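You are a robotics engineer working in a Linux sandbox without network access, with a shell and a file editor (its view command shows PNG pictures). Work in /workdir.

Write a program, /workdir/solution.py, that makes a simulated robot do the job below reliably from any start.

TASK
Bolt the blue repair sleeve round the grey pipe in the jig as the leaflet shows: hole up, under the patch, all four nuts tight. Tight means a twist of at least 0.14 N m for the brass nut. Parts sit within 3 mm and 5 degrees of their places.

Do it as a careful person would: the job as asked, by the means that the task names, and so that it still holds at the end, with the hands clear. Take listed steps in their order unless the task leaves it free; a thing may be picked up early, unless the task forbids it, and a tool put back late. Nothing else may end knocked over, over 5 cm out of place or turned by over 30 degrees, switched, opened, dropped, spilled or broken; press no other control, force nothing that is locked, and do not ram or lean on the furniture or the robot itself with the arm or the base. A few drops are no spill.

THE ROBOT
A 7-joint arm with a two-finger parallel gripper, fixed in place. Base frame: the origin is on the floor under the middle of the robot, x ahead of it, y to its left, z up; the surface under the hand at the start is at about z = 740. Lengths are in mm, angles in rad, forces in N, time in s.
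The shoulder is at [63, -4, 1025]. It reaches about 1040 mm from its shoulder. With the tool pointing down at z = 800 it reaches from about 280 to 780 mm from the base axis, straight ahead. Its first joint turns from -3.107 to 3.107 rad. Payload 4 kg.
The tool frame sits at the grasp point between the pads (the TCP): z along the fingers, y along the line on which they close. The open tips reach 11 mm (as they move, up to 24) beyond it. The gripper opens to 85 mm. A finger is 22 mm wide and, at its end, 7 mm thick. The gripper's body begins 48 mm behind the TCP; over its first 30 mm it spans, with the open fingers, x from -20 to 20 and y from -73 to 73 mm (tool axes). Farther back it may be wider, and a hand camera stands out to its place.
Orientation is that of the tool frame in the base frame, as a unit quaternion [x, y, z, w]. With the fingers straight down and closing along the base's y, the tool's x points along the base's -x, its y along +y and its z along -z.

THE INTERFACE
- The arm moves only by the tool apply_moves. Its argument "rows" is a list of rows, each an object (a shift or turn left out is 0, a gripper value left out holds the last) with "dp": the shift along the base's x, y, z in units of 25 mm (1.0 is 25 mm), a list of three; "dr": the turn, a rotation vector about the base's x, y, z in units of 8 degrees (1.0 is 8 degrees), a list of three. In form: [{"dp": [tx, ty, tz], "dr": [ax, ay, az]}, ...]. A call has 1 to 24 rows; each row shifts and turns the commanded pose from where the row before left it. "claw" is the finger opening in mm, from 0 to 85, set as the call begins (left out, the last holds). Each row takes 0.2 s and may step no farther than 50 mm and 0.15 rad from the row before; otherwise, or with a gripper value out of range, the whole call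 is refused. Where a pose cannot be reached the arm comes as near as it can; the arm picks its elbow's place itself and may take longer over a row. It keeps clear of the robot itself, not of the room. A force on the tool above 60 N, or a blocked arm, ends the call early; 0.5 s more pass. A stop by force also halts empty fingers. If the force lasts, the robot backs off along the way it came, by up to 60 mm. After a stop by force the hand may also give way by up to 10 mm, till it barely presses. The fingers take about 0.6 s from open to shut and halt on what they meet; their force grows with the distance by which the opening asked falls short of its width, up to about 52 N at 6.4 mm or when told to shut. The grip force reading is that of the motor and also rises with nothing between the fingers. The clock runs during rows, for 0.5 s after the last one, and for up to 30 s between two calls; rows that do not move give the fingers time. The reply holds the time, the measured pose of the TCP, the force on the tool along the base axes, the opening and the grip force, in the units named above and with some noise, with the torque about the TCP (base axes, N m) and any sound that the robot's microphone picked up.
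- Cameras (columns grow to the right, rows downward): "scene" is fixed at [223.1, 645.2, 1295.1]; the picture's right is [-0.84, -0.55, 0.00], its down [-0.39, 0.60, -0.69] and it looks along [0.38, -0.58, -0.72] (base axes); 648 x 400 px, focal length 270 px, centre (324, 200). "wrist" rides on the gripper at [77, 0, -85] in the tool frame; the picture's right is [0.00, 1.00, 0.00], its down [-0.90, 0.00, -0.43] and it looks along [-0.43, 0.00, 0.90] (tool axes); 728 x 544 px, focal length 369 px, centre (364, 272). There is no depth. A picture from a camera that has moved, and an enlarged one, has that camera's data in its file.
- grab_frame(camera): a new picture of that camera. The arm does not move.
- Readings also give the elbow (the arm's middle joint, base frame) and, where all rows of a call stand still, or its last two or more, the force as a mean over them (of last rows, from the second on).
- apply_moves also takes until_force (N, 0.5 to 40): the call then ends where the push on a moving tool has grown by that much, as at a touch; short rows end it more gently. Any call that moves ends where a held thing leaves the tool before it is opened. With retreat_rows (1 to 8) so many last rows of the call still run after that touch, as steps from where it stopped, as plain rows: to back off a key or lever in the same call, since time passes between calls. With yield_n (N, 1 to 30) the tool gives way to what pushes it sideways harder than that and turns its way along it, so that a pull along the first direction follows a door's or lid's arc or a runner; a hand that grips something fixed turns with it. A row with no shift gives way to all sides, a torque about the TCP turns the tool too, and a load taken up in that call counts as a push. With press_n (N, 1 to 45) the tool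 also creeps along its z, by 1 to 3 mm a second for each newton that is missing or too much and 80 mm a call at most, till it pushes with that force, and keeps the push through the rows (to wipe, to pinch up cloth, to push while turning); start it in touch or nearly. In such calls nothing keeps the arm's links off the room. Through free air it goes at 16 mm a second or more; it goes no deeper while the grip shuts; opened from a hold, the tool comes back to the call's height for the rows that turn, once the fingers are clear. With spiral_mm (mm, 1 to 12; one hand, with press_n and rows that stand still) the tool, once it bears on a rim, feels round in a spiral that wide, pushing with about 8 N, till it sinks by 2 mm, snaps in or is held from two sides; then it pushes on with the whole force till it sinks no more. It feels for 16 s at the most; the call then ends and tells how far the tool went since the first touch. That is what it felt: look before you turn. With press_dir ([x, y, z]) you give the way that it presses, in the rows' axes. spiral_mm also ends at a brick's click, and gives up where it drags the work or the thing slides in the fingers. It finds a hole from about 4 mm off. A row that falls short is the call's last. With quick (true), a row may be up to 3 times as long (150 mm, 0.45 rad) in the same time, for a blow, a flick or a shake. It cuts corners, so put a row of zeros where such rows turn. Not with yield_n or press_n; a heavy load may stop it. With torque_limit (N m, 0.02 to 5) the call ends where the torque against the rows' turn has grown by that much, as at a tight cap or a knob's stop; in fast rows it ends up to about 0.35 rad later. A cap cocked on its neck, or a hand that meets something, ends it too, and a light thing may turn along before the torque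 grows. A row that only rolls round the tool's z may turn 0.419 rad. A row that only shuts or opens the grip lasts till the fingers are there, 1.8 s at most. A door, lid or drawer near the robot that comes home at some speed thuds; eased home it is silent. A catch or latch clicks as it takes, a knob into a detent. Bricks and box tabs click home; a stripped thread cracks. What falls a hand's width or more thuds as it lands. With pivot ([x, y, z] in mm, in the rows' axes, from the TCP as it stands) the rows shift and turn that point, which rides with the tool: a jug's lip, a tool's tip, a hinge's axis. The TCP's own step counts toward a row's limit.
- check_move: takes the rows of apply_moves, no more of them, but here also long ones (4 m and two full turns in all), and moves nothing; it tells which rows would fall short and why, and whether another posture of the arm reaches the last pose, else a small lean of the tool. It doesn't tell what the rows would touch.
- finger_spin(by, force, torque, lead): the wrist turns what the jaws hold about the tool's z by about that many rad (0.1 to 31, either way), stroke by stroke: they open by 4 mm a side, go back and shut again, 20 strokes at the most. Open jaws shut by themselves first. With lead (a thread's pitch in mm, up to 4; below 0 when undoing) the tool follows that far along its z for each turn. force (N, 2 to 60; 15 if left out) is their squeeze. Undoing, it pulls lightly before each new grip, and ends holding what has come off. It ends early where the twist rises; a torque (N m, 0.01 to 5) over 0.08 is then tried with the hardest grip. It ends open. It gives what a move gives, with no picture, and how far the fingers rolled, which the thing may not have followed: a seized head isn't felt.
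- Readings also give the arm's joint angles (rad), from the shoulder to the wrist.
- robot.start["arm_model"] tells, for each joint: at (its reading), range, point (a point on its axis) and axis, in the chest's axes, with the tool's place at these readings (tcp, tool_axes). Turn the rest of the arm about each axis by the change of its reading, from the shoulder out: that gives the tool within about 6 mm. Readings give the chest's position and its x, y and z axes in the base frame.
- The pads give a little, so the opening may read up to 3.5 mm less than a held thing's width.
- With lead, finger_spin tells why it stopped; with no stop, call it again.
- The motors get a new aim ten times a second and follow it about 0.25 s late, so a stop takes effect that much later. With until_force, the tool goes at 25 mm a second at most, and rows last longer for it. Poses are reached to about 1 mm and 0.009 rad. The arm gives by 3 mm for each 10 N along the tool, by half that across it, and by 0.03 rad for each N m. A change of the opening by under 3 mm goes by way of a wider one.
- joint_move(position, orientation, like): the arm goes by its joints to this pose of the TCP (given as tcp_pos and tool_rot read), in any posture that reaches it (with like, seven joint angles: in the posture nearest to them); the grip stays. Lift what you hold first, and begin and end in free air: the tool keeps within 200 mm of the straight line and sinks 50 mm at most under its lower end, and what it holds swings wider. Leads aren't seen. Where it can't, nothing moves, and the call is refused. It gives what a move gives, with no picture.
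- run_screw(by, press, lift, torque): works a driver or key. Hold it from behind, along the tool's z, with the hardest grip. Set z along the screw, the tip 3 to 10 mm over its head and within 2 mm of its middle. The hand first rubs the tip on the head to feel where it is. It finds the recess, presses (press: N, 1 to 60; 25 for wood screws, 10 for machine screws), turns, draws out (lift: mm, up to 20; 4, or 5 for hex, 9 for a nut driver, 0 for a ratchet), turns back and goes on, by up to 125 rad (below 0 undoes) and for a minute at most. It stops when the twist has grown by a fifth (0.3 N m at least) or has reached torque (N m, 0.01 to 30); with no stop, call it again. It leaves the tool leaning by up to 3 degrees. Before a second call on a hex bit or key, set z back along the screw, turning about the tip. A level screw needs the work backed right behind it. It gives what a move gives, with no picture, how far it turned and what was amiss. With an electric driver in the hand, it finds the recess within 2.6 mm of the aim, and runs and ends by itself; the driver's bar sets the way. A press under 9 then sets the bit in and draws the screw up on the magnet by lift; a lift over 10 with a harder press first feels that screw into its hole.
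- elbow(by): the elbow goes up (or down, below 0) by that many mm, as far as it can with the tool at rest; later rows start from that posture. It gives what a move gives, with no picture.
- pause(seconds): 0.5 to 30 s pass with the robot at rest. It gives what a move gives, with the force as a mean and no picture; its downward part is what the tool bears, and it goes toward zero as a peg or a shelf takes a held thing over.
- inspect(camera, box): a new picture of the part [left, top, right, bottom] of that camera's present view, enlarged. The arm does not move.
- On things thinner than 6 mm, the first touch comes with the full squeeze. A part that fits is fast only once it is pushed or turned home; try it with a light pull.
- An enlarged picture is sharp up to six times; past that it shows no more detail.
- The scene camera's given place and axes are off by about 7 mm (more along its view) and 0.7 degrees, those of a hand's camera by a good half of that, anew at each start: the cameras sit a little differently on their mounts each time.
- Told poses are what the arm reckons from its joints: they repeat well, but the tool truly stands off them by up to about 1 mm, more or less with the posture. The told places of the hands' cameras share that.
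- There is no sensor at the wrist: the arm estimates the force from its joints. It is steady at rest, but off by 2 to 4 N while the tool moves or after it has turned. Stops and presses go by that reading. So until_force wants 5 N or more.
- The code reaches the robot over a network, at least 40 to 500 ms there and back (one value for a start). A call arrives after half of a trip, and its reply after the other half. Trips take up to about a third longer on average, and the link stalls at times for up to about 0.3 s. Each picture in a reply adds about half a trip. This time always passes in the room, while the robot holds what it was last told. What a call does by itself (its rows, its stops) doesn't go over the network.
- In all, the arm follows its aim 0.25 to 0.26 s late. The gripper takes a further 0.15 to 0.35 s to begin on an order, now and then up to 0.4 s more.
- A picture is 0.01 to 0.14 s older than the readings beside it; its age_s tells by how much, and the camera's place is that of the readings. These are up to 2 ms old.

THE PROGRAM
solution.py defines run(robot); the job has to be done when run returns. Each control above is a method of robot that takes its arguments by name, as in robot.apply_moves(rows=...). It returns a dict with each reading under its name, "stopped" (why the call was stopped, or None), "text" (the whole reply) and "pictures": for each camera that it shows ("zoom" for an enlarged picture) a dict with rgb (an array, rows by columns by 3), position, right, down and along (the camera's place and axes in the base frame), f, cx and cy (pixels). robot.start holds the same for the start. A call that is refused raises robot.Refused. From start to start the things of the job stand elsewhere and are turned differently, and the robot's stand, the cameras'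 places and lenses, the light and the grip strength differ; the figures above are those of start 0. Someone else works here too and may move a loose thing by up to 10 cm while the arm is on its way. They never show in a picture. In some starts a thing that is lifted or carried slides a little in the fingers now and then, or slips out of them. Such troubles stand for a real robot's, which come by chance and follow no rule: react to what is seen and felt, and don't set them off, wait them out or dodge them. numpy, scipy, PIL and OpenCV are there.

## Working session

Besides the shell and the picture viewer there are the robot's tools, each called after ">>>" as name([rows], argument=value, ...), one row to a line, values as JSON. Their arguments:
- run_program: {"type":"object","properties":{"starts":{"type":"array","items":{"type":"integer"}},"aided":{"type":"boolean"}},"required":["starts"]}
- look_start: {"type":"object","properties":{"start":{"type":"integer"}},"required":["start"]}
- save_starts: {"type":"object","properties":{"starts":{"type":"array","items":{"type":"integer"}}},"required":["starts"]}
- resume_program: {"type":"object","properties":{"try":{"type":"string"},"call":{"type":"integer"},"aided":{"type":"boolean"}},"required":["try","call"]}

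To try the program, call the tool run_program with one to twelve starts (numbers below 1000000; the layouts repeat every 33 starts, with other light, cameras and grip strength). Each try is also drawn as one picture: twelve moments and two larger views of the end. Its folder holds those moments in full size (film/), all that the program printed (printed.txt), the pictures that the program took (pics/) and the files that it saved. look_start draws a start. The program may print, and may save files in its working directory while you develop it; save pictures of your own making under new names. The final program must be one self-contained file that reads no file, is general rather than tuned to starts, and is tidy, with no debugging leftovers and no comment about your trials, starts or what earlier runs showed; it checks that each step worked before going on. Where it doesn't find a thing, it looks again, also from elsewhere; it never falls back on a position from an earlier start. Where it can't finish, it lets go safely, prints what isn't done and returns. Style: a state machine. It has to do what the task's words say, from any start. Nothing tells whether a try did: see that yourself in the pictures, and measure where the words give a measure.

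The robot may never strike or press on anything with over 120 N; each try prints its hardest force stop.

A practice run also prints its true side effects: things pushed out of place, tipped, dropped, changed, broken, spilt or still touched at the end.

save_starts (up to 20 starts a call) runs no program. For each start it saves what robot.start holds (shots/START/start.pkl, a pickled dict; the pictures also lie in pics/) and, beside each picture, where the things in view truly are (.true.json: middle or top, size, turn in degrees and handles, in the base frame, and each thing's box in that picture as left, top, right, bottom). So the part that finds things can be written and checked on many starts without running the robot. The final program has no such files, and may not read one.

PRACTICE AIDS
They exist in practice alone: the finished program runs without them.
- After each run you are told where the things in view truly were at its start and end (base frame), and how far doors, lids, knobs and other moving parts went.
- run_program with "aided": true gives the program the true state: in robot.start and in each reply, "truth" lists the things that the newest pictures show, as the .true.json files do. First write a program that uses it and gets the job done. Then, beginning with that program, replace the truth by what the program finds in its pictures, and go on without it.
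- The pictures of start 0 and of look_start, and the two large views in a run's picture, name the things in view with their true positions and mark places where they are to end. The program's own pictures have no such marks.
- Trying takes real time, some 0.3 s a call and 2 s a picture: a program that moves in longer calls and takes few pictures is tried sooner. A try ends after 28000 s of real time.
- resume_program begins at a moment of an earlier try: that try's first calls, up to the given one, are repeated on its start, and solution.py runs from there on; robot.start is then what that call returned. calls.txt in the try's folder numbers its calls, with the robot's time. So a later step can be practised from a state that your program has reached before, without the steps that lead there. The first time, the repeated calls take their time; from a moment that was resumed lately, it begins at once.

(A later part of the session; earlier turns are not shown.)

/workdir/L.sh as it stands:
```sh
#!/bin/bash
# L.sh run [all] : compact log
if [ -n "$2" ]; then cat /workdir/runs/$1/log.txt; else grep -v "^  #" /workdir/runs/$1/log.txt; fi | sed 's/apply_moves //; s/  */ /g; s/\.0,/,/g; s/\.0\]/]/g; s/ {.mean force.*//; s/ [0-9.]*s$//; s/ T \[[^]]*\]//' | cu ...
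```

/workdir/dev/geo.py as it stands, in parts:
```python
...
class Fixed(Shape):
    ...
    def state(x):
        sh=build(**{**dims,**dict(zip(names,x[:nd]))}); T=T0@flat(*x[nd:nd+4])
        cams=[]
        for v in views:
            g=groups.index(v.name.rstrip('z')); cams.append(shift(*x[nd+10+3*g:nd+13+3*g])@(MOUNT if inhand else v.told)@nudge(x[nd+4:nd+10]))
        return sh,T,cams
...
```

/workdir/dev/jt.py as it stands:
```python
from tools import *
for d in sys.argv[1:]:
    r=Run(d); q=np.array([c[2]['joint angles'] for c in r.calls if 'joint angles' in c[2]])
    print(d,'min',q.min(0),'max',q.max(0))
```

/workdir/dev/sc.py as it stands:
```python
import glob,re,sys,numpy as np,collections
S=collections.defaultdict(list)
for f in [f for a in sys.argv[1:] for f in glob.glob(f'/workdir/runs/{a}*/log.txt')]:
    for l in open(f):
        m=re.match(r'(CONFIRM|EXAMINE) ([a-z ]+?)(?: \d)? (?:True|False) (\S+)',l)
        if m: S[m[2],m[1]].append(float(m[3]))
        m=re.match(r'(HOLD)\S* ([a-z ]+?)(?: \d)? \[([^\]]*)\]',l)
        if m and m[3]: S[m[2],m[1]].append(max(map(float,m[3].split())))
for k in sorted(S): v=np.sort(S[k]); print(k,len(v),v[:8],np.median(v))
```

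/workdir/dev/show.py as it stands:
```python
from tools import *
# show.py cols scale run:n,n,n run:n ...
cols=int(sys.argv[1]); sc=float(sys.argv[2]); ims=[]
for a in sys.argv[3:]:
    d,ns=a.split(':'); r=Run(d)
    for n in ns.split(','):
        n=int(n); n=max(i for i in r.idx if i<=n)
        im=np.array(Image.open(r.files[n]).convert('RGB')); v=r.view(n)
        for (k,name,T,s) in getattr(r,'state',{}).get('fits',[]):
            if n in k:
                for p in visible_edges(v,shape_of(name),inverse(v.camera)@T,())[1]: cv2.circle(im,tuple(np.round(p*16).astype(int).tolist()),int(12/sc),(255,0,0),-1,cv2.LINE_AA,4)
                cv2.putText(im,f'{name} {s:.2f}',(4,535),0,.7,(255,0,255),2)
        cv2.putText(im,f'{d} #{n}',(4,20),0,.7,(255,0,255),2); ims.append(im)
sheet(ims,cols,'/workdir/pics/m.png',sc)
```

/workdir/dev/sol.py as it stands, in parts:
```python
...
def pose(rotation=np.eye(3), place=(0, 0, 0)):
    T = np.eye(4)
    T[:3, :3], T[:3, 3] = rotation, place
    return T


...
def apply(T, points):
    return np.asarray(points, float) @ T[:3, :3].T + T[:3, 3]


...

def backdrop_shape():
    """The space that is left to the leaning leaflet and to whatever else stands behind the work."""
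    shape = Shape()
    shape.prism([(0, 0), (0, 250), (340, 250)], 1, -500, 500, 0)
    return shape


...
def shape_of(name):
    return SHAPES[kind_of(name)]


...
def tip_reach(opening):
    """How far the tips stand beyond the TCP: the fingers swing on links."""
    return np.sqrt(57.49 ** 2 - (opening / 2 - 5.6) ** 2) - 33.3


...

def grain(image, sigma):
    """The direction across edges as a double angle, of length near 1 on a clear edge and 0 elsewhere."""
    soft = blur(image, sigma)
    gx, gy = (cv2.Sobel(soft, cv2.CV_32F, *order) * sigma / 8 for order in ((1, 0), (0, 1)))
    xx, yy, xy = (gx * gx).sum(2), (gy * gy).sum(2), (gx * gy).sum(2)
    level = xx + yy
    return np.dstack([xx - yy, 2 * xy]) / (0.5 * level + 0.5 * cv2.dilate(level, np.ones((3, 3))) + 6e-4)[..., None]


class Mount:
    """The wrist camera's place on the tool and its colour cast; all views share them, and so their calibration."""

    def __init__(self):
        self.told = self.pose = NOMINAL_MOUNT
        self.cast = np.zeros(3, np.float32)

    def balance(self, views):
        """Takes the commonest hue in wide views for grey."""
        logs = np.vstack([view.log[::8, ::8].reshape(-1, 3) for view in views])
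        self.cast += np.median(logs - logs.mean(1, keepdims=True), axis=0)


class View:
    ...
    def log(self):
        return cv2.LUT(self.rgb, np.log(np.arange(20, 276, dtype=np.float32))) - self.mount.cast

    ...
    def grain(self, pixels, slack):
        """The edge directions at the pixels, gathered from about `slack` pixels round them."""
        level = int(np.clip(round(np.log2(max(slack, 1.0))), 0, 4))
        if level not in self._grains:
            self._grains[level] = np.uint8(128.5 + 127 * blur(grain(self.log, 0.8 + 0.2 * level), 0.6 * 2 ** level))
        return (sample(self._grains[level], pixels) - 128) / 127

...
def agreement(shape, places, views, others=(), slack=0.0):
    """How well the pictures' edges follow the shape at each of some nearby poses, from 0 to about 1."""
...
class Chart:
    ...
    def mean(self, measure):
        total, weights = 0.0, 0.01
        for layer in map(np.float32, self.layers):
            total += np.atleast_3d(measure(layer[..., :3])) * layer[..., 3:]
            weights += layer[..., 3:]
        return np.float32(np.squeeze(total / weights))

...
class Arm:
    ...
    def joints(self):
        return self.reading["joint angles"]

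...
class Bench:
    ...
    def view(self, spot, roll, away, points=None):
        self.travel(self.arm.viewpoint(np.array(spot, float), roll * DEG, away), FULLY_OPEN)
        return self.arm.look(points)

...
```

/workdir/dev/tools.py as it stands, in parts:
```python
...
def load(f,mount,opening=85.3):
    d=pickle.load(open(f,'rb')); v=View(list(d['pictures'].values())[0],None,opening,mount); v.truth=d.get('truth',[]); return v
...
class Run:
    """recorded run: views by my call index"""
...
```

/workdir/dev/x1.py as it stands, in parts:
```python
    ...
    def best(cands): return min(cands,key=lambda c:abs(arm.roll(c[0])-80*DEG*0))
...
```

```bash
cd /workdir/dev && export OMP_NUM_THREADS=1 OPENBLAS_NUM_THREADS=1 && cat > t1.py <<'E'
from tools import *
D=pickle.load(open('/tmp/seam.pkl','rb'))
tr=np.array([7.5,2,1,-7.5,20,1,-7.5,-22.5,-26,-44,-27,-22.5,-26,-7.5,-5,-7.5,-27,-7.5,-7,7.5,-20,-5,-7.5,7.5,1,7.5,0,-7.5,-26,-22.5,-26])
rolls=np.arange(-50,50.1,.5)
def est(log,sig,sx,pw,x0,flank,order,hs):
    g=cv2.GaussianBlur(log.mean(2)[:,x0:148],(0,0),sx,sigmaY=sig)
    for _ in range(order): g=np.gradient(g,axis=0)
    b=np.abs(g)**pw
    e=(b/b.mean(0)).mean(1)
    off=np.abs(rolls[40:-40,None]-rolls); best=[]
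    for h in hs:
        on,be=off<=h,(off>h)&(off<=h+flank)
        best.append(on@e/on.sum(1)-be@e/be.sum(1))
    m=np.max(best,0); return rolls[40+m.argmax()],m.max()
ok=np.abs(tr)<30; res=[]
for a in product((1.5,2,2.5),(4,10),(.25,.5),(80,100),(5,8),(2,3),((12,15.5),(13,16),(14,))):
    r=np.array([est(d[2],*a) for d in D]); e=(r[:,0]-tr)[ok]
    res.append((e.std(),np.abs(e).max(),a,r[ok,1].min(),r[~ok,1].max(),e))
res.sort(key=lambda r:r[0])
for r in res[:8]: print('%.2f %.1f'%r[:2],r[2],'%.2f %.2f'%r[3:5])
print(res[0][5]); print(np.median([r[0] for r in res]))
E
python3 t1.py; cd ..; ./L.sh 011_start82 1 | awk '/===== true_up/{c++} c==2' | head -24 | cut -c1-170; grep -A22 "===== true_up" runs/011_start82/log.txt | grep -o "#3[56][0-9] apply.*T \[[^]]*\]" | sed 's/apply.*F/F/'
```

```text
1.00 2.5 (1.5, 4, 0.5, 100, 8, 2, (13, 16)) 0.49 0.20
1.00 2.5 (1.5, 10, 0.5, 100, 8, 2, (13, 16)) 0.47 0.24
1.01 2.5 (1.5, 4, 0.25, 100, 8, 2, (13, 16)) 0.25 0.10
1.11 2.5 (1.5, 4, 0.25, 80, 8, 2, (13, 16)) 0.22 0.10
1.12 2.5 (1.5, 4, 0.5, 80, 8, 2, (13, 16)) 0.44 0.18
1.12 2.0 (2.5, 4, 0.25, 100, 8, 2, (13, 16)) 0.31 0.10
1.13 2.5 (1.5, 4, 0.5, 100, 8, 2, (12, 15.5)) 0.49 0.20
1.13 2.5 (1.5, 10, 0.25, 100, 8, 2, (13, 16)) 0.24 0.12
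[-0.5 -0.5 -2.5 -0.5 -1.5 -2.   1.   1.5 -0.5  0.   1.   0.5  0.5  1.5  0.   0.5  1.   0.  -1.5  1.   0.5  1.   0.   0.   0.  -1.5  0.   0.5  1.  -0.5]
3.0395540608597322
===== true_up 1270.0 #353
 #354 {'rows': 7, 'claw': 60.0} t 1272.1 [655.8, 276.8, 847.7] F [1.2, -1.3, 2.1] w 60.0 0.1 
 #355 inspect [0, 0, 728, 544]
CONFIRM pipe True 0.64 [654.3 330.4 772.5] yaw 90.7 tilt 0.0 off [-1.02 -0.57 0. ] truth [655, 329, 772] -90 tilt 8 d=1.5 #355
 #356 inspect [296, 244, 433, 347]
seam match 0.0725
SEAM 8.0 truth [655, 329, 772] -90 tilt 8 d=53.6 #356
PLAN pipe 0.0s hold [-53. 0. 18.66] z [ 0. -0. -1.] w 26.8 op 34.8 cost 7 goal [655.3 330.9 772.5] yaw 90.4 tilt 8.0
 #357 {'rows': 6, 'claw': 54.8} t 1275.5 [654.8, 276, 845.9] F [1.5, -0.8, 1.5] w 55.6 0.1 
 #358 inspect [0, 0, 728, 544]
CONFIRM pipe True 0.64 [654.3 330.6 772.5] yaw 90.7 tilt 0.0 off [ 0.01 0.22 -0. ] truth [655, 329, 772] -90 tilt 8 d=1.7 #358
PLAN pipe 0.0s hold [-53. 0. 18.66] z [ 0. -0. -1.] w 26.8 op 34.8 cost 7 goal [655.3 330.9 772.5] yaw 90.4 tilt 8.0
 #359 {'rows': 3, 'claw': 34.8} t 1277.4 [655.2, 276.2, 836.3] F [0.9, -1.3, 0.6] w 34.4 0.1 
 #360 {'rows': 10, 'until_force': 10} t 1280.1 [655.2, 276.1, 790.9] F [0.2, 0.5, 2.5] w 34.4 0.1 
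 #361 {'rows': 3, 'claw': 18.8} t 1282.3 [655.1, 276.2, 791] F [0.1, 0.6, 2.3] w 26.4 28.6
 #362 {'rows': 4} t 1283.8 [652.9, 277.1, 791.1] F [-0.2, 2.2, 0.5] w 26.4 28.8 
 #363 {'rows': 1, 'until_force': 8} t 1284.7 [652.8, 276.7, 791] F [-1.4, 0.9, 0.7] w 26.4 28.2
 #364 {'rows': 3, 'claw': 34.8} t 1286.7 [652.8, 276.7, 791] F [-0.7, 0.7, 0.6] w 34.4 0.0
 #365 {'rows': 6} t 1288.6 [645.8, 276.5, 845.2] F [-0.7, -1.1, 0.7] w 34.4 0.1 
 #366 inspect [0, 0, 728, 544]
CONFIRM pipe True 0.66 [654.3 331.0 772.6] yaw 90.3 tilt 7.2 off [-1. 0.11 0.12] truth [655, 329, 772] -90 tilt 0 d=2.2 #366
 #367 {'rows': 7, 'claw': 60.0} t 1291.3 [655.8, 277.1, 847.9] F [-1.6, -1.4, 0.9] w 60.4 0.2 
 #368 inspect [0, 0, 728, 544]
CONFIRM pipe True 0.64 [654.7 330.8 772.5] yaw 90.3 tilt 0.0 off [-0.61 -0.09 -0.01] truth [655, 329, 772] -90 tilt 0 d=1.9 #368
#354 F [1.2, -1.3, 2.1] T [0.17, 0.27, 0.13]
#357 F [1.5, -0.8, 1.5] T [0.14, 0.34, 0.2]
#359 F [0.9, -1.3, 0.6] T [0.1, 0.27, 0.0]
#360 F [0.2, 0.5, 2.5] T [0.01, 0.03, 0.11]
#361 F [0.1, 0.6, 2.3] T [0.07, 0.01, 0.15]
#362 F [-0.2, 2.2, 0.5] T [-0.26, 0.14, 0.09]
#363 F [-1.4, 0.9, 0.7] T [-0.06, 0.02, -0.11]
#364 F [-0.7, 0.7, 0.6] T [-0.05, -0.06, 0.0]
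#365 F [-0.7, -1.1, 0.7] T [0.21, -0.13, -0.03]
#367 F [-1.6, -1.4, 0.9] T [0.34, -0.31, 0.12]
```

```bash
cd /workdir; for s in 74 83; do ./L.sh 011_start$s 1 | grep -B3 -A0 "^TROUBLE the arm" | grep -v TEXT | cut -c1-150; ./L.sh 011_start$s | grep -A5 "===== recover" | cut -c1-170; done; echo; ./L.sh 011_start78 | head -24 | cut -c1-170
```

```text
 #83 {'rows': 3} t 166.3 [382.9, 76.3, 784.4] F [0.8, -0.8, -4.6] w 58.8 31.8 
 #84 {'rows': 14} t 170.1 [555.3, 230.4, 806] F [0.8, -0.7, -2.1] w 52.4 0.0 stopped in row 14: the held thing left the tool; the commanded pose is no
TROUBLE the arm stopped (stopped in row 14: the held thing left the tool; the commanded pose is now the measured one)
--
 #169 {'rows': 3} t 316.6 [516.6, 52.8, 780.1] F [-1, 0.8, -2] w 76.3 40.9 
 #170 {'rows': 12} t 319.0 [541.1, 173.1, 841.5] F [-2.7, 1.1, -0.2] w 68.4 0.2 stopped in row 9: the held thing left the tool; the commanded pose is 
TROUBLE the arm stopped (stopped in row 9: the held thing left the tool; the commanded pose is now the measured one)
--
 #356 {'rows': 3} t 915.7 [376.1, 265.1, 809.1] F [-0.2, 0.2, -2] w 12.8 42.5 
 #357 {'rows': 10} t 918.6 [525.8, 213.9, 850] F [0.8, 0.4, -0.5] w 4.3 0.1 stopped in row 10: the held thing left the tool; the commanded pose is now
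TROUBLE the arm stopped (stopped in row 10: the held thing left the tool; the commanded pose is now the measured one)
===== recover 170.1 #84
===== clear_jig 174.1 #87
DETECT lower shell [0.62] [516.9 211.9 754] yaw 113.7 tilt 18.4 truth [508, 211, 779] 114 tilt 18 d=8.9
EXAMINE lower shell True 0.63 [517.0 212.0 753.5] yaw 113.6 tilt 18.5 off [ 0.15 0.06 -0.57] truth [508, 211, 779] 114 tilt 18 d=9.1 #105
===== lower_shell 209.5 #105
PLAN lower shell 0.0s hold [ 0. -1.04 27.57] z [-0. 0.07 -1. ] w 59.6 op 67.6 cost 8 goal [555.4 231.3 750.2] yaw 90.1 tilt 0.0
--
===== recover 319.0 #170
DETECT upper shell [0.62] [521.7 75.2 746] yaw 44.1 tilt 6.2 truth [521, 73, 756] -136 tilt 7 d=2.3
EXAMINE upper shell True 0.67 [521.6 75.5 745.7] yaw 44.1 tilt 6.6 off [-0.06 0.32 -0.29] truth [521, 73, 756] -136 tilt 7 d=2.6 #187
===== clear_jig 352.1 #187
EXAMINE patch True 0.63 [556.1 231.2 771.5] yaw 90.4 tilt 0.0 off [-0.11 -0.01 -0.68] truth [556, 230, 781] -90 tilt 3 d=1.2 #195
===== lower_shell 368.4 #195
--
===== recover 918.6 #357
===== clear_jig 920.4 #358
===== lower_shell 920.4 #358
===== pipe 920.4 #358
===== patch 920.4 #358
CONFIRM lower shell True 0.43 [555.2 231.0 750.2] yaw 90.4 tilt 0.3 off [-1.19 -0.57 0.12] truth [555, 230, 776] 90 tilt 0 d=1.0 #359
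 #69 {'rows': 3} t 177.7 [417.4, 31.6, 782.6] F [1.6, -0.8, -4.3] w 60.0 44.4 
 #70 {'rows': 14} t 180.0 [477.3, 118.5, 820] F [0.2, 2.1, -2] w 51.7 0.0 stopped in row 7: the held thing left the tool; the commanded pose is now th
TROUBLE the arm stopped (stopped in row 7: the held thing left the tool; the commanded pose is now the measured one)
===== recover 180.0 #70
===== clear_jig 182.1 #71
DETECT lower shell [0.61] [441.8 20.4 739.8] yaw 28.3 tilt 0.0 truth [440, 21, 766] -152 tilt 0 d=1.9
EXAMINE lower shell True 0.57 [441.6 20.5 740.1] yaw 28.3 tilt 0.0 off [-0.26 0.08 0.3 ] truth [440, 21, 766] -152 tilt 0 d=1.7 #85
===== lower_shell 213.1 #85
PLAN lower shell 0.0s hold [-0. 0. 26.85] z [ 0. -0. -1.] w 59.6 op 67.6 cost 0 goal [556.4 229.2 749.7] yaw 90.0 tilt 0.0

===== survey 0.0 #0
REGISTER bias [ 1.03 0.86 -0.09] told [-0.27 0.04 0.2 ]
DETECT jig [0.34, 0.08, 0.08, 0.07] [650.8 334.0 739.9] yaw 90.0 tilt 0.0
CAL [656.4 330.8 739.3] yaw 90.0 tilt 0.0 0.55 mount [-4.19 -5.12 -3.1 ] [-0.09 -0.01 -0.1 ]
CAL [656.5 330.6 740] yaw 89.7 tilt 0.0 0.64 mount [-3.48 -5.08 -3.37] [-0.13 -0.23 0.16]
DETECT peg board [0.52] [471.5 316.0 740.2] yaw 83.9 tilt 0.0 truth [470, 315, 755] -96 tilt 0 d=1.8
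DETECT wrench [0.6] [735.5 120.3 739.9] yaw 90.5 tilt 0.0 truth [735, 121, 760] -90 tilt 0 d=0.8
DETECT pipe rest [0.35, 0.21, 0.12, 0.12] [662.0 532.6 740.2] yaw -0.7 tilt 0.0 truth [660, 530, 752] 0 tilt 0 d=3.2
DETECT lower shell [0.43, 0.26, 0.2, 0.11] [534.9 131.6 740] yaw 0.9 tilt 0.0 truth [534, 130, 766] 1 tilt 0 d=1.9
EXAMINE lower shell True 0.60 [535.1 130.4 739.8] yaw 0.9 tilt 0.0 off [ 0.26 -1.2 -0.18] truth [534, 130, 766] 1 tilt 0 d=1.2 #36
DETECT upper shell [0.53] [647.1 142.0 740] yaw 88.6 tilt 0.0 truth [646, 141, 750] -91 tilt 0 d=1.5
EXAMINE upper shell True 0.62 [647.6 141.8 739.9] yaw 88.5 tilt 0.0 off [ 0.51 -0.19 -0.11] truth [646, 141, 750] -91 tilt 0 d=1.8 #44
DETECT pipe [0.39, 0.33, 0.33, 0.33] [518.3 480.8 753.5] yaw -2.1 tilt 0.1 truth [516, 480, 753] 178 tilt 11 d=2.5
EXAMINE pipe False 0.41 [517.6 480.4 753.1] yaw -1.9 tilt 0.0 off [-0.68 -0.45 -0.4 ] truth [516, 480, 753] 178 tilt 11 d=1.7 #50
EXAMINE pipe False 0.40 [517.4 480.4 753.2] yaw 178.1 tilt 0.0 off [-7.44 3.1 -8.14] truth [516, 480, 753] 178 tilt 11 d=1.5 #56
EXAMINE pipe False 0.33 [820.7 425.6 754.2] yaw 86.9 tilt 0.0 off [ 5.2 2.29 -10.57] truth [516, 480, 753] 178 tilt 11 d=309.5 #62
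DETECT patch [0.6] [510.0 544.2 738.5] yaw 71.7 tilt 0.0 truth [509, 543, 748] 72 tilt 0 d=1.6
EXAMINE patch True 0.60 [510.1 544.4 738.9] yaw 71.6 tilt 0.0 off [0.14 0.17 0.44] truth [509, 543, 748] 72 tilt 0 d=1.8 #68
DETECT pipe [0.42, 0.4, 0.4, 0.36] [517.4 480.7 753.9] yaw -1.7 tilt 0.1 truth [516, 480, 753] 178 tilt 11 d=1.6
EXAMINE pipe False 0.39 [517.7 480.5 753.1] yaw -1.9 tilt 0.0 off [ 0.27 -0.22 -0.74] truth [516, 480, 753] 178 tilt 11 d=1.8 #94
EXAMINE pipe False 0.40 [517.6 480.2 752.9] yaw 178.1 tilt 0.0 off [-5.25 3.07 -8.43] truth [516, 480, 753] 178 tilt 11 d=1.6 #104
EXAMINE pipe False 0.29 [818.7 406.3 755.6] yaw 87.0 tilt 0.0 off [ 8.94 -0.42 -12.92] truth [516, 480, 753] 178 tilt 11 d=311.5 #110
TROUBLE the pipe is not to be found
===== recover 289.0 #110
```

```bash
cd /workdir; ./L.sh 011_start68 | awk '/INJECT drop washer/{c++} c' | grep -v "=====" | cut -c1-185 | head -34; echo; ./L.sh 011_start75 | awk '/INJECT/{c++} c' | grep -v "=====" | head -9 | cut -c1-170;  echo; ./L.sh 011_start76 | awk '/INJECT/{c++} c' | grep -v "=====" | head -5 | cut -c1-170; echo; ./L.sh 011_start84 | awk '/INJECT/{c++} c' | grep -v "=====" | grep -E "INJECT|DETECT|EXAMINE.*True|TROUBLE|FAIL" | head -14 | cut -c1-170
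```

```text
INJECT drop washer 2 [598.05 202.11 842.61]
TROUBLE injected drop
CONFIRM lower shell True 0.50 [655.6 230.4 751] yaw 89.8 tilt 0.3 off [-0.16 -0.41 0.09] truth [655, 231, 776] -90 tilt 0 d=0.8 #274
DETECT washer 2 [0.69, 0.69, 0.34, 0.3] [607.3 203.9 752.8] yaw -1.8 tilt 2.5 truth [606, 204, 751] -55 tilt 0 d=1.3
EXAMINE washer 2 True 0.61 [607.4 204.0 752.9] yaw 0.9 tilt 3.5 off [0.06 0.15 0.09] truth [606, 204, 751] -55 tilt 0 d=1.4 #290
PLAN washer 2 0.4s hold [-0.35 0.61 24.24] z [ 0.02 -0.03 -1. ] w 18.7 op 26.7 cost 24 goal [686.1 213.3 794.9] yaw 89.8 tilt 0.0
CONFIRM washer 2 False 0.00 [607.4 204.0 752.9] yaw 90.9 tilt 3.5 off [0. 0. 0.] truth [606, 204, 751] -55 tilt 0 d=1.4 #292
EXAMINE washer 2 True 0.55 [607.3 204.1 752.5] yaw 90.9 tilt 0.0 off [-0.07 0.03 -0.39] truth [606, 204, 751] -55 tilt 0 d=1.3 #300
PLAN washer 2 0.4s hold [-0. -0. 23.87] z [ 0. 0. -1.] w 18.7 op 26.7 cost 20 goal [686.1 213.3 794.9] yaw -150.2 tilt 0.0
CONFIRM washer 2 False 0.00 [607.3 204.1 752.5] yaw -149.1 tilt 0.0 off [0. 0. 0.] truth [606, 204, 751] -55 tilt 0 d=1.3 #302
EXAMINE washer 2 True 0.58 [607.4 204.1 752.7] yaw -149.1 tilt 0.0 off [0.1 0.04 0.2 ] truth [606, 204, 751] -55 tilt 0 d=1.4 #312
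PLAN washer 2 0.3s hold [-0. 0. 23.87] z [ 0. -0. -1.] w 18.7 op 26.7 cost 20 goal [686.1 213.3 794.9] yaw -60.2 tilt 0.0
CONFIRM washer 2 False 0.00 [607.4 204.1 752.7] yaw -59.1 tilt 0.0 off [0. 0. 0.] truth [606, 204, 751] -55 tilt 0 d=1.4 #314
EXAMINE washer 2 True 0.57 [607.3 204.0 753] yaw -54.1 tilt 0.0 off [-0.04 -0.1 0.33] truth [606, 204, 751] -55 tilt 0 d=1.3 #324
PLAN washer 2 0.4s hold [ 0. 0.7 24.24] z [-0. -0.03 -1. ] w 18.7 op 26.7 cost 24 goal [686.1 213.3 794.9] yaw 104.8 tilt 0.0
CONFIRM washer 2 False 0.36 [608.0 204.4 753] yaw 110.9 tilt 0.0 off [ 0.67 0.38 -0. ] truth [606, 204, 751] -55 tilt 0 d=2.1 #326
EXAMINE washer 2 True 0.65 [607.4 204.2 752.5] yaw 110.2 tilt 3.3 off [ 0.03 0.18 -0.54] truth [606, 204, 751] -55 tilt 0 d=1.4 #336
PLAN washer 2 0.5s hold [ 1.57 -2.72 25.29] z [-0.08 0.14 -0.99] w 18.7 op 26.7 cost 38 goal [686.1 213.3 794.9] yaw -105.2 tilt 0.0
CONFIRM washer 2 True 0.58 [607.3 204.2 752.5] yaw -94.4 tilt 3.3 off [-0.05 0.03 -0.03] truth [606, 204, 751] -55 tilt 0 d=1.3 #338
PLAN washer 2 0.4s hold [ 0.7 -1.21 24.58] z [-0.03 0.06 -1. ] w 18.7 op 26.7 cost 28 goal [686.1 213.3 794.9] yaw -90.2 tilt 0.0
TROUBLE the fingers did not close on the washer 2
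CONFIRM lower shell True 0.55 [656.5 230.3 750.8] yaw 89.7 tilt 0.3 off [ 0.89 -0.13 -0.19] truth [655, 231, 776] -90 tilt 0 d=1.7 #343
EXAMINE washer 2 True 0.69 [607.3 205.1 751.6] yaw -97.3 tilt 0.0 off [-0.02 0.86 -0.83] truth [606, 205, 751] -51 tilt 0 d=1.3 #353
PLAN washer 2 0.5s hold [-0. -0. 23.87] z [ 0. 0. -1.] w 18.7 op 26.7 cost 20 goal [686.9 213.2 794.9] yaw -90.3 tilt 0.0
CONFIRM washer 2 False 0.00 [607.3 205.1 751.6] yaw -82.3 tilt 0.0 off [0. 0. 0.] truth [606, 205, 751] -51 tilt 0 d=1.3 #355
EXAMINE washer 2 True 0.62 [607.2 205.0 751.8] yaw -82.3 tilt 0.0 off [-0.07 -0.03 0.19] truth [606, 205, 751] -51 tilt 0 d=1.2 #365
PLAN washer 2 0.5s hold [-0. 0. 23.87] z [ 0. -0. -1.] w 18.7 op 26.7 cost 20 goal [686.9 213.2 794.9] yaw -0.3 tilt 0.0
CONFIRM washer 2 False 0.00 [607.2 205.0 751.8] yaw 7.7 tilt 0.0 off [0. 0. 0.] truth [606, 205, 751] -51 tilt 0 d=1.2 #367
EXAMINE washer 2 True 0.56 [607.2 205.0 752.6] yaw 6.1 tilt 0.0 off [-0.03 -0.01 0.8 ] truth [606, 205, 751] -51 tilt 0 d=1.2 #377
PLAN washer 2 0.5s hold [ 0. 0. 23.87] z [-0. -0. -1.] w 18.7 op 26.7 cost 20 goal [686.9 213.2 794.9] yaw 44.7 tilt 0.0
CONFIRM washer 2 False 0.04 [607.2 205.0 752.6] yaw 51.1 tilt 0.0 off [0. 0. 0.] truth [606, 205, 751] -51 tilt 0 d=1.2 #379
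EXAMINE washer 2 True 0.64 [607.2 205.1 752.2] yaw 51.1 tilt 0.0 off [-0.02 0.04 -0.45] truth [606, 205, 751] -51 tilt 0 d=1.2 #389
PLAN washer 2 0.5s hold [-0.36 1.35 24.58] z [ 0.02 -0.07 -1. ] w 18.7 op 26.7 cost 28 goal [686.9 213.2 794.9] yaw 89.7 tilt 0.0
CONFIRM washer 2 True 0.61 [607.2 205.0 752.1] yaw 96.6 tilt 0.0 off [ 0.03 -0.04 -0.04] truth [606, 205, 751] -51 tilt 0 d=1.2 #391

INJECT drop pipe [594.3 336.07 850.29]
TROUBLE injected drop
DETECT pipe [0.57] [709.3 376.3 753.6] yaw 93.4 tilt 0.4 truth [714, 377, 753] -87 tilt 176 d=4.8
EXAMINE pipe True 0.59 [713.0 376.4 753.3] yaw 93.4 tilt 0.0 off [ 3.76 0.15 -0.33] truth [714, 377, 753] -87 tilt 176 d=1.1 #107
EXAMINE lower shell True 0.64 [554.5 330.2 750] yaw 89.9 tilt 0.0 off [-0.12 -0.06 0.04] truth [555, 331, 776] -90 tilt 0 d=0.9 #115
PLAN pipe 2.7s NONE
PLAN pipe 2.7s NONE
PLAN pipe 2.6s NONE
PLAN pipe 2.7s NONE

INJECT drop patch [545.1 451.04 845.19]
TROUBLE injected drop
DETECT patch [0.45, 0.44, 0.44, 0.33] [469.9 477.7 738.7] yaw 172.7 tilt 0.0 truth [468, 475, 747] 173 tilt 166 d=3.2
EXAMINE patch False 0.36 [469.9 478.0 738.5] yaw 172.7 tilt 0.0 off [ 0.01 0.34 -0.15] truth [468, 475, 747] 173 tilt 166 d=3.5 #148
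EXAMINE patch False 0.33 [469.6 476.5 760] yaw 172.8 tilt 134.5 off [-5.62 -8.04 -0.33] truth [468, 475, 747] 173 tilt 166 d=2.2 #156

INJECT drop washer 3 [602.03 218.14 841.94]
TROUBLE injected drop
DETECT washer 3 [0.68, 0.66, 0.43, 0.43] [586.0 221.4 742] yaw 9.7 tilt 4.2 truth [587, 222, 741] 6 tilt 180 d=1.2
EXAMINE washer 3 True 0.58 [586.3 221.4 741.4] yaw -173.7 tilt 0.0 off [ 0.28 0.08 -0.59] truth [587, 222, 741] 6 tilt 180 d=0.9 #232
TROUBLE the washer 3 does not sit well in the fingers
HOLD-FAIL washer 3 [0.32 0.32] truth [587, 222, 741] 6 tilt 180 d=2.0 #238
EXAMINE washer 3 True 0.56 [586.1 221.0 742] yaw -102.1 tilt 0.0 off [-0.1 -0.7 0.69] #250
INJECT drop nut 2 [660.13 213.34 848.34]
TROUBLE injected drop
DETECT nut 2 [0.32, 0.31, 0.31, 0.3] [494.5 168.7 764.6] yaw 51.5 tilt 19.1 truth [482, 257, 771] -108 tilt 0 d=89.2
DETECT nut 2 [0.31, 0.3, 0.3, 0.29] [630.7 141.5 757.7] yaw 89.4 tilt 78.1 truth [668, 217, 794] -127 tilt 34 d=84.2
DETECT nut 2 [0.38, 0.37, 0.36, 0.36] [634.9 302.9 761.8] yaw 91.2 tilt 87.9 truth [624, 248, 800] 78 tilt 0 d=55.9
TROUBLE the nut 2 is not to be found
DETECT nut 2 [0.62, 0.32, 0.32, 0.31] [667.1 216.3 793.7] yaw 22.0 tilt 34.9 truth [668, 217, 794] -127 tilt 34 d=1.1
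```

```bash
cd /workdir/dev && export OMP_NUM_THREADS=1 OPENBLAS_NUM_THREADS=1 && python3 show.py 3 0.6 011_start78:46,48,50 011_start75:107 011_start76:148,144 011_start68:290,292 011_start84:238
```

```text
(no output)
```

View /workdir/pics/m.png

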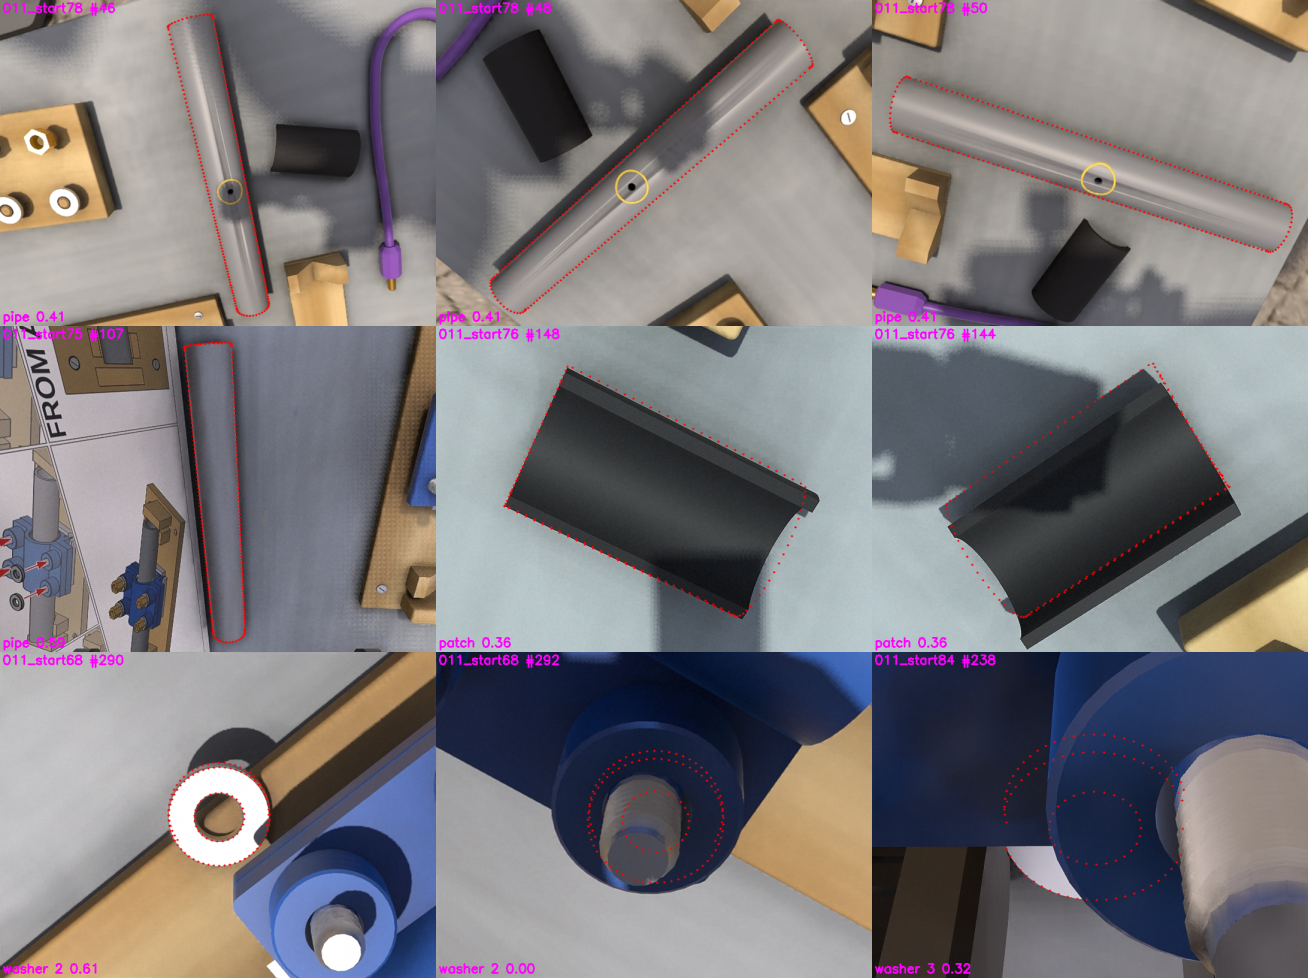

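```bash
cd /workdir/dev && export OMP_NUM_THREADS=1 OPENBLAS_NUM_THREADS=1
cat > t2.py <<'E'
from tools import *
import sol,re,collections
FL=(6e-4,2e-4,7e-5)
src=open('sol.py').read(); g=src[src.index('def grain(image'):src.index('class Mount')]
G=[]
for f in FL:
    ns=dict(vars(sol)); exec(g.replace('6e-4',str(f)),ns); G.append(ns['grain'])
for d in ('011_start78','011_start76','011_start84','011_start69','011_start74'):
    r=Run(d); L=[l for l in open(r.d+'/log.txt') if l.startswith(('EXAMINE','CONFIRM'))]; cnt=collections.Counter()
    for l in L:
        n=int(re.search(r'#(\d+)',l)[1]); ns,name,T,s=[f for f in r.state['fits'] if f[0][-1]==n][-1]
        m=re.search(r'd=(\S+)',l); true=(bool(m) and float(m[1])<3 and not(d[-2:]=='76' and name=='patch' and n>130)) or s>0.42
        if (true and not 0.3<s<0.5) or (not true and s<0.27) or cnt[name,true]>=2: continue
        cnt[name,true]+=1; P=[x for x in r.state['notes'] if x[1]<=n][-1][2]; oth=[(shape_of(k),v) for k,v in P['places'].items() if k not in(name,'backdrop')]; out=[]
        for gr in G:
            sol.grain=gr; vs=[r.view(k) for k in ns]; out.append(agreement(shape_of(name),[T],vs,oth)[0])
        print(d[-2:],l[0],name,'T' if true else 'F',np.array(out),end=' | ')
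E
python3 t2.py; cd ..; echo; for s in 74 78; do ./L.sh 011_start$s | grep -E "(DETECT|EXAMINE) nut" | cut -c1-150; done;  ./L.sh 011_start68 1 | grep -B3 "did not close" | cut -c1-120
```

```text
78 E pipe T [0.4  0.46 0.49] | 78 E pipe T [0.42 0.47 0.5 ] | 78 E pipe F [0.31 0.33 0.33] | 78 E pipe F [0.23 0.24 0.25] | 78 C lower shell T [0.53 0.58 0.6 ] | 76 C pipe T [0.47 0.52 0.54] | 76 E patch F [0.36 0.37 0.37] | 76 E patch F [0.33 0.34 0.35] | 84 E patch T [0.49 0.5  0.5 ] | 84 C lower shell T [0.58 0.6  0.61] | 84 C lower shell F [0.41 0.43 0.44] | 84 C washer 4 T [0.45 0.47 0.48] | 84 C lower shell T [0.49 0.51 0.51] | 84 E nut 2 F [0.31 0.38 0.42] | 69 C pipe T [0.42 0.47 0.5 ] | 74 C pipe T [0.46 0.5  0.53] | 74 C washer 4 T [0.49 0.51 0.53] | 74 C lower shell T [0.53 0.54 0.54] | 
DETECT nut 3 [0.56, 0.55, 0.31, 0.29] [472.7 233.8 745.6] yaw 50.9 tilt 2.1 truth [472, 232, 745] -100 tilt 0 d=2.0
EXAMINE nut 3 True 0.65 [472.7 233.6 745.3] yaw -129.7 tilt 0.0 off [-0.04 -0.19 -0.32] truth [472, 232, 745] -100 tilt 0 d=1.8 #375
DETECT nut 3 [0.56, 0.56, 0.31, 0.28] [478.1 334.5 762.8] yaw -8.2 tilt 0.3 truth [477, 334, 763] -98 tilt 0 d=1.3
EXAMINE nut 3 True 0.56 [478.3 334.5 762.4] yaw -8.7 tilt 0.0 off [ 0.15 -0.06 -0.36] truth [477, 334, 763] -98 tilt 0 d=1.4 #430
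 #339 {'rows': 3, 'claw': 26.7} t 686.5 [605.9, 203.3, 822.6] F [1.9, -0.7, 0.4] w 26.4 0.1 
 #340 {'rows': 10, 'until_force': 10} t 689.2 [606, 203.9, 775.3] F [-1.1, -0.3, 0.5] w 26.4 0.0 
 #341 {'rows': 3, 'claw': 10.7} t 690.9 [606.3, 201.2, 777.5] F [-1.7, -2.3, 4.6] w 10.8 1.6
TROUBLE the fingers did not close on the washer 2
--
 #414 {'rows': 3, 'claw': 26.7} t 848.9 [609.9, 202.6, 821.8] F [-1, 2.1, -2.8] w 26.4 0.0 
 #415 {'rows': 10, 'until_force': 10} t 851.6 [607.5, 203.5, 775.6] F [-0.5, -0.3, 1.6] w 26.4 0.5 
 #416 {'rows': 3, 'claw': 10.7} t 853.2 [609.1, 198.8, 777.4] F [-1.3, -5.8, 5.5] w 11.5 4.1
TROUBLE the fingers did not close on the washer 2
```

```bash
cd /workdir/dev && export OMP_NUM_THREADS=1 OPENBLAS_NUM_THREADS=1 && python3 - <<'E'
from tools import *
r=Run('011_start68'); bias=r.state['notes'][-1][3]['bias']; print(bias,r.state['level'])
for i,c in enumerate(r.calls):
    if i>330 and c[1].get('claw')==10.7:
        for k in (i-1,i):
            o=r.calls[k][2]; T=pose(Rotation.from_quat(o['tool_rot']).as_matrix(),o['tcp_pos']+bias); print(k+1,'tips',apply(T,tip_reach(o['gripper_width'])*Z),'y',T[:3,1],'z',T[:3,2],o['gripper_width'],o['gripper_force'],o['wrist_force'])
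E
cd ..; ./L.sh 011_start68 | grep -E "HOLD-FAIL" | cut -c1-150; cd dev; python3 show.py 3 0.6 011_start68:338,391,395
```

```text
[ 1.25 -0.49 -0.19] 741.0412996221834
340 tips [607.37 204.17 751.44] y [ 0.43 -0.9  -0.03] z [ 0.01  0.03 -1.  ] 26.4 0.0 [-1.1, -0.3, 0.5]
341 tips [607.73 201.45 753.13] y [ 0.43 -0.9  -0.02] z [ 0.01  0.03 -1.  ] 10.8 1.6 [-1.7, -2.3, 4.6]
393 tips [607.22 205.75 751.29] y [ 0.37 -0.93  0.  ] z [ 0.1   0.04 -0.99] 26.8 0.0 [-0.8, 0.4, 0.0]
394 tips [607.81 204.97 751.86] y [ 0.37 -0.93  0.  ] z [ 0.1   0.04 -0.99] 17.6 46.8 [0.3, 0.0, 3.1]
415 tips [607.71 203.95 751.77] y [-0.63  0.77  0.06] z [-0.04  0.04 -1.  ] 26.4 0.5 [-0.5, -0.3, 1.6]
416 tips [609.32 199.18 753.06] y [-0.63  0.78  0.05] z [-0.04  0.04 -1.  ] 11.5 4.1 [-1.3, -5.8, 5.5]
468 tips [608.63 202.71 750.84] y [ 0.43 -0.9  -0.  ] z [ 0.03  0.02 -1.  ] 26.4 0.2 [0.4, -0.5, 1.8]
469 tips [608.84 202.74 751.43] y [ 0.43 -0.9   0.01] z [ 0.03  0.01 -1.  ] 17.6 46.8 [-1.0, 1.0, 2.5]
HOLD-FAIL washer 2 [0. 0.] truth [607, 205, 752] -46 tilt 2 d=0.2 #395
HOLD-FAIL washer 2 [0. 0.] truth [607, 202, 751] -40 tilt 0 d=2.1 #470
```

View /workdir/pics/m.png

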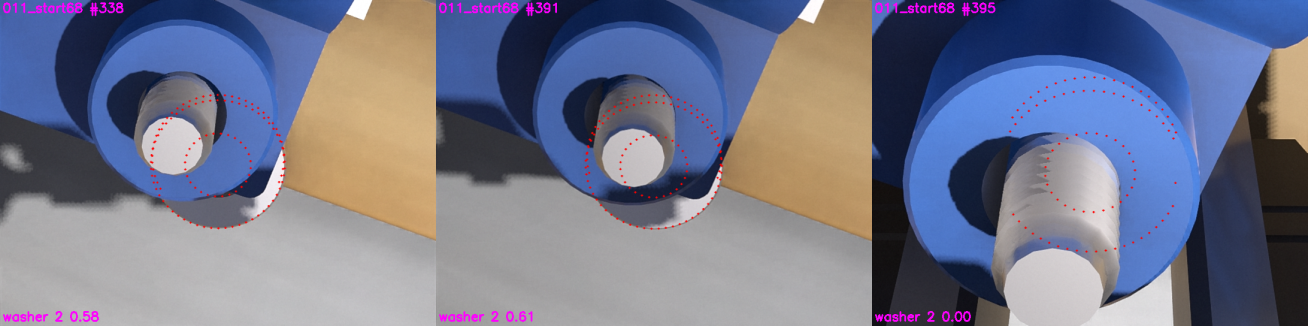

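```bash
cd /workdir; grep -c " elbow " runs/011*/log.txt | tr '\n' ' ' | sed 's/runs.011_start//g; s/.log.txt//g'; echo; cat runs/011*/log.txt | grep ^STUD | python3 -c "
import sys,re,numpy as np
R=[[float(x) for x in re.findall(r'-?\d+\.\d*',l)] for l in sys.stdin]; R=np.array([r for r in R if len(r)==5]); print(len(R),'scores',np.sort(R[:,0])[:12],'shift',np.sort(np.linalg.norm(R[:,1:3],axis=1))[::-1][:10].round(1),R[:,1:3].std(0))"; python3 dev/sc.py 011; cd dev; python3 jt.py 011_start66 011_start74 011_start83 011_start69; cd ..; grep -h finger_spin runs/011_start82/log.txt | sed 's/.*torque.: \([0-9.]*\).* w [0-9.]* [0-9.]*/\1/' | cut -c1-130 | sed -n '1,3p;13,16p'; grep -h ^END runs/011*/log.txt | sed 's/END \[.*\]//' | tr '\n' ' '
```

```text
66:15 68:33 69:4 74:20 75:13 76:28 78:12 82:6 83:14 84:31 
54 scores [0.46 0.51 0.51 0.51 0.52 0.52 0.53 0.54 0.54 0.55 0.55 0.57] shift [1.5 1.3 1.3 1.2 1.2 1.1 1.1 1.1 0.9 0.9] [0.43853322 0.4286787 ]
('lower shell', 'CONFIRM') 46 [0.25 0.26 0.3  0.36 0.38 0.42 0.43 0.47] 0.63
('lower shell', 'EXAMINE') 19 [0.57 0.57 0.58 0.59 0.59 0.6  0.6  0.61] 0.62
('lower shell', 'HOLD') 33 [0.55 0.55 0.56 0.57 0.57 0.58 0.58 0.59] 0.61
('nut', 'CONFIRM') 151 [0.6  0.6  0.61 0.61 0.62 0.62 0.62 0.63] 0.7
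('nut', 'EXAMINE') 26 [0.08 0.11 0.12 0.12 0.12 0.13 0.13 0.13] 0.14500000000000002
('nut', 'HOLD') 78 [0.6  0.62 0.62 0.63 0.63 0.65 0.65 0.65] 0.72
('patch', 'CONFIRM') 17 [0.53 0.59 0.65 0.66 0.67 0.67 0.67 0.67] 0.67
('patch', 'EXAMINE') 41 [0.22 0.22 0.23 0.25 0.25 0.28 0.28 0.28] 0.36
('patch', 'HOLD') 25 [0.64 0.67 0.68 0.71 0.73 0.75 0.75 0.75] 0.81
('pipe', 'CONFIRM') 182 [0.42 0.46 0.47 0.54 0.55 0.56 0.56 0.57] 0.66
('pipe', 'EXAMINE') 21 [0.29 0.33 0.39 0.4  0.4  0.41 0.43 0.49] 0.52
('pipe', 'HOLD') 34 [0.46 0.46 0.47 0.5  0.51 0.52 0.54 0.54] 0.615
('upper shell', 'CONFIRM') 19 [0.02 0.55 0.56 0.57 0.58 0.58 0.61 0.61] 0.65
('upper shell', 'EXAMINE') 15 [0.01 0.59 0.6  0.61 0.61 0.62 0.63 0.64] 0.64
('upper shell', 'HOLD') 26 [0.57 0.57 0.58 0.59 0.59 0.59 0.61 0.63] 0.68
('washer', 'CONFIRM') 78 [0.   0.   0.   0.   0.   0.   0.   0.04] 0.57
('washer', 'EXAMINE') 16 [0.55 0.56 0.56 0.57 0.58 0.58 0.6  0.61] 0.615
('washer', 'HOLD') 92 [0.   0.   0.32 0.52 0.55 0.55 0.55 0.55] 0.62
011_start66 min [-0.58  0.34 -1.13  0.33 -0.72  0.18 -2.93] max [1.31 1.3  0.82 2.01 0.64 1.84 2.6 ]
011_start74 min [-0.87  0.19 -1.47  0.3  -0.74  0.38 -2.94] max [1.14 1.18 1.02 2.21 0.67 1.83 2.55]
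011_start83 min [-0.36  0.19 -0.82  0.29 -0.69  0.14 -2.93] max [1.29 1.38 0.81 2.15 0.62 1.93 2.42]
011_start69 min [ 0.01  0.34 -0.48  0.18 -0.64  0.41 -2.76] max [1.18 1.34 0.74 1.71 0.37 1.83 2.72]
0.06  {'mean force': [-0.79, 0.99, 0.2], 'fingers rolled': 16.057, 'strokes': 6}
0.06  {'mean force': [0.43, 0.43, -0.94], 'fingers rolled': 15.708, 'strokes': 6}
0.06 the twist at the wrist rose to the torque asked for {'mean force': [-1.3, 1.24, -3.72], 'fingers rolled': 2.513, 'strokes': 3
0.25 the twist at the wrist rose to the torque asked for {'mean force': [0.03, -1.23, -2.43], 'fingers rolled': 0.209, 'strokes': 
0.25 the twist at the wrist rose to the torque asked for {'mean force': [1.11, 0.72, -2.35], 'fingers rolled': 0.209, 'strokes': 2
0.25 the twist at the wrist rose to the torque asked for {'mean force': [-0.59, 0.52, -0.65], 'fingers rolled': 0.192, 'strokes': 
0.25 the twist at the wrist rose to the torque asked for {'mean force': [-0.34, -0.18, 0.01], 'fingers rolled': 0.209, 'strokes': 
 cpu 86 MB 193  cpu 149 MB 193  cpu 93 MB 200  cpu 104 MB 191  cpu 140 MB 190  cpu 137 MB 200  cpu 153 MB 216  cpu 85 MB 195  cpu 110 MB 198  cpu 214 MB 294 
```

```bash
cd /workdir; f=$(grep -l "CONFIRM upper shell False" runs/011*/log.txt); echo $f; ./L.sh $(basename $(dirname $f)) | grep -E "(CONFIRM|EXAMINE|DETECT) upper" | cut -c1-150; cd dev; export OMP_NUM_THREADS=1; python3 - <<'E'
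from tools import *
r=Run('011_start74'); J=[(i+1,c) for i,c in enumerate(r.calls) if 'joint angles' in c[2]]; k=0
for (i,a),(j,b),(l,c),(m,d) in zip(J,J[1:],J[2:],J[3:]):
    if c[0]=='elbow' and k<9: k+=1; print(j,len(b[1]['rows']),'q3',a[2]['joint angles'][2],'->',np.array(b[2]['joint angles']),'->',c[2]['joint angles'][2],'moved',np.subtract(c[2]['tcp_pos'],b[2]['tcp_pos']),'el z',b[2]['elbow'][2],c[2]['elbow'][2])
E
```

```text
runs/011_start74/log.txt
DETECT upper shell [0.56] [517.7 54.4 740.1] yaw 28.6 tilt 0.0 truth [517, 53, 750] -152 tilt 0 d=1.5
EXAMINE upper shell True 0.65 [517.2 54.4 739.8] yaw 28.6 tilt 0.0 off [-0.41 0.03 -0.3 ] truth [517, 53, 750] -152 tilt 0 d=1.4 #44
CONFIRM upper shell True 0.65 [517.2 54.4 739.8] yaw 28.6 tilt 0.0 off [-0.09 0. -0.03] truth [517, 53, 750] -152 tilt 0 d=1.4 #164
DETECT upper shell [0.62] [521.7 75.2 746] yaw 44.1 tilt 6.2 truth [521, 73, 756] -136 tilt 7 d=2.3
EXAMINE upper shell True 0.67 [521.6 75.5 745.7] yaw 44.1 tilt 6.6 off [-0.06 0.32 -0.29] truth [521, 73, 756] -136 tilt 7 d=2.6 #187
CONFIRM upper shell False 0.02 [520.9 73.1 745.3] yaw 49.5 tilt 6.6 off [-0.78 -2.36 -0.39] truth [433, 39, 750] -136 tilt 0 d=94.3 #202
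EXAMINE upper shell False 0.01 [510.5 74.3 755.9] yaw 55.3 tilt 18.7 off [-11.17 -1.17 10.21] truth [433, 39, 750] -136 tilt 0 d=85.1 #210
DETECT upper shell [0.65] [433.6 40.5 740.1] yaw 44.1 tilt 0.0 truth [433, 39, 750] -136 tilt 0 d=1.6
EXAMINE upper shell True 0.60 [433.3 40.5 740.3] yaw 44.1 tilt 0.0 off [-0.28 0.01 0.13] truth [433, 39, 750] -136 tilt 0 d=1.5 #226
CONFIRM upper shell True 0.66 [433.2 40.5 740.1] yaw 44.1 tilt 0.0 off [-0.08 0.06 -0.19] truth [433, 39, 750] -136 tilt 0 d=1.5 #228
CONFIRM upper shell True 0.58 [556.5 232.1 772.1] yaw 90.0 tilt 0.3 off [ 0.08 0.57 -0.41] truth [556, 231, 782] -90 tilt 0 d=1.2 #241
26 20 q3 -0.3 -> [ 0.    0.85 -0.81  1.3   0.61  1.24  1.7 ] -> -0.298 moved [0.  0.1 0.2] el z 1305.8 1339.9
41 20 q3 -0.099 -> [-0.31  0.6  -0.63  1.62  0.39  1.04  1.78] -> -0.225 moved [-0.5  0.3  0.4] el z 1374.0 1389.0
49 20 q3 0.211 -> [ 0.85  0.74  0.72  1.3  -0.48  1.27 -1.76] -> 0.433 moved [ 0.2 -0.1  0.2] el z 1332.0 1347.1
57 20 q3 -0.215 -> [ 0.47  0.81 -0.73  1.31  0.54  1.22  1.74] -> -0.346 moved [-0.3  0.3  0.9] el z 1319.0 1342.9
85 6 q3 0.487 -> [ 0.67  0.81  0.5   1.31 -0.42  1.19 -0.12] -> 0.407 moved [0.2 0.1 0.4] el z 1311.1 1315.9
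88 16 q3 0.407 -> [ 0.99  0.4   0.97  1.57 -0.33  1.36 -1.72] -> 0.236 moved [0.2 0.  0.2] el z 1410.9 1425.9
94 19 q3 -0.161 -> [-0.03  0.36 -0.6   1.52  0.21  1.32  1.86] -> -0.386 moved [-0.1  0.   0. ] el z 1420.1 1423.9
102 20 q3 0.143 -> [ 0.87  0.62  0.69  1.48 -0.41  1.19 -1.77] -> 0.264 moved [0.  0.  0.3] el z 1366.1 1381.1
139 6 q3 -0.524 -> [ 0.01  0.8  -0.58  1.48  0.48  1.01  0.86] -> -0.312 moved [-0.1  0.2  0.5] el z 1321.0 1337.0
```

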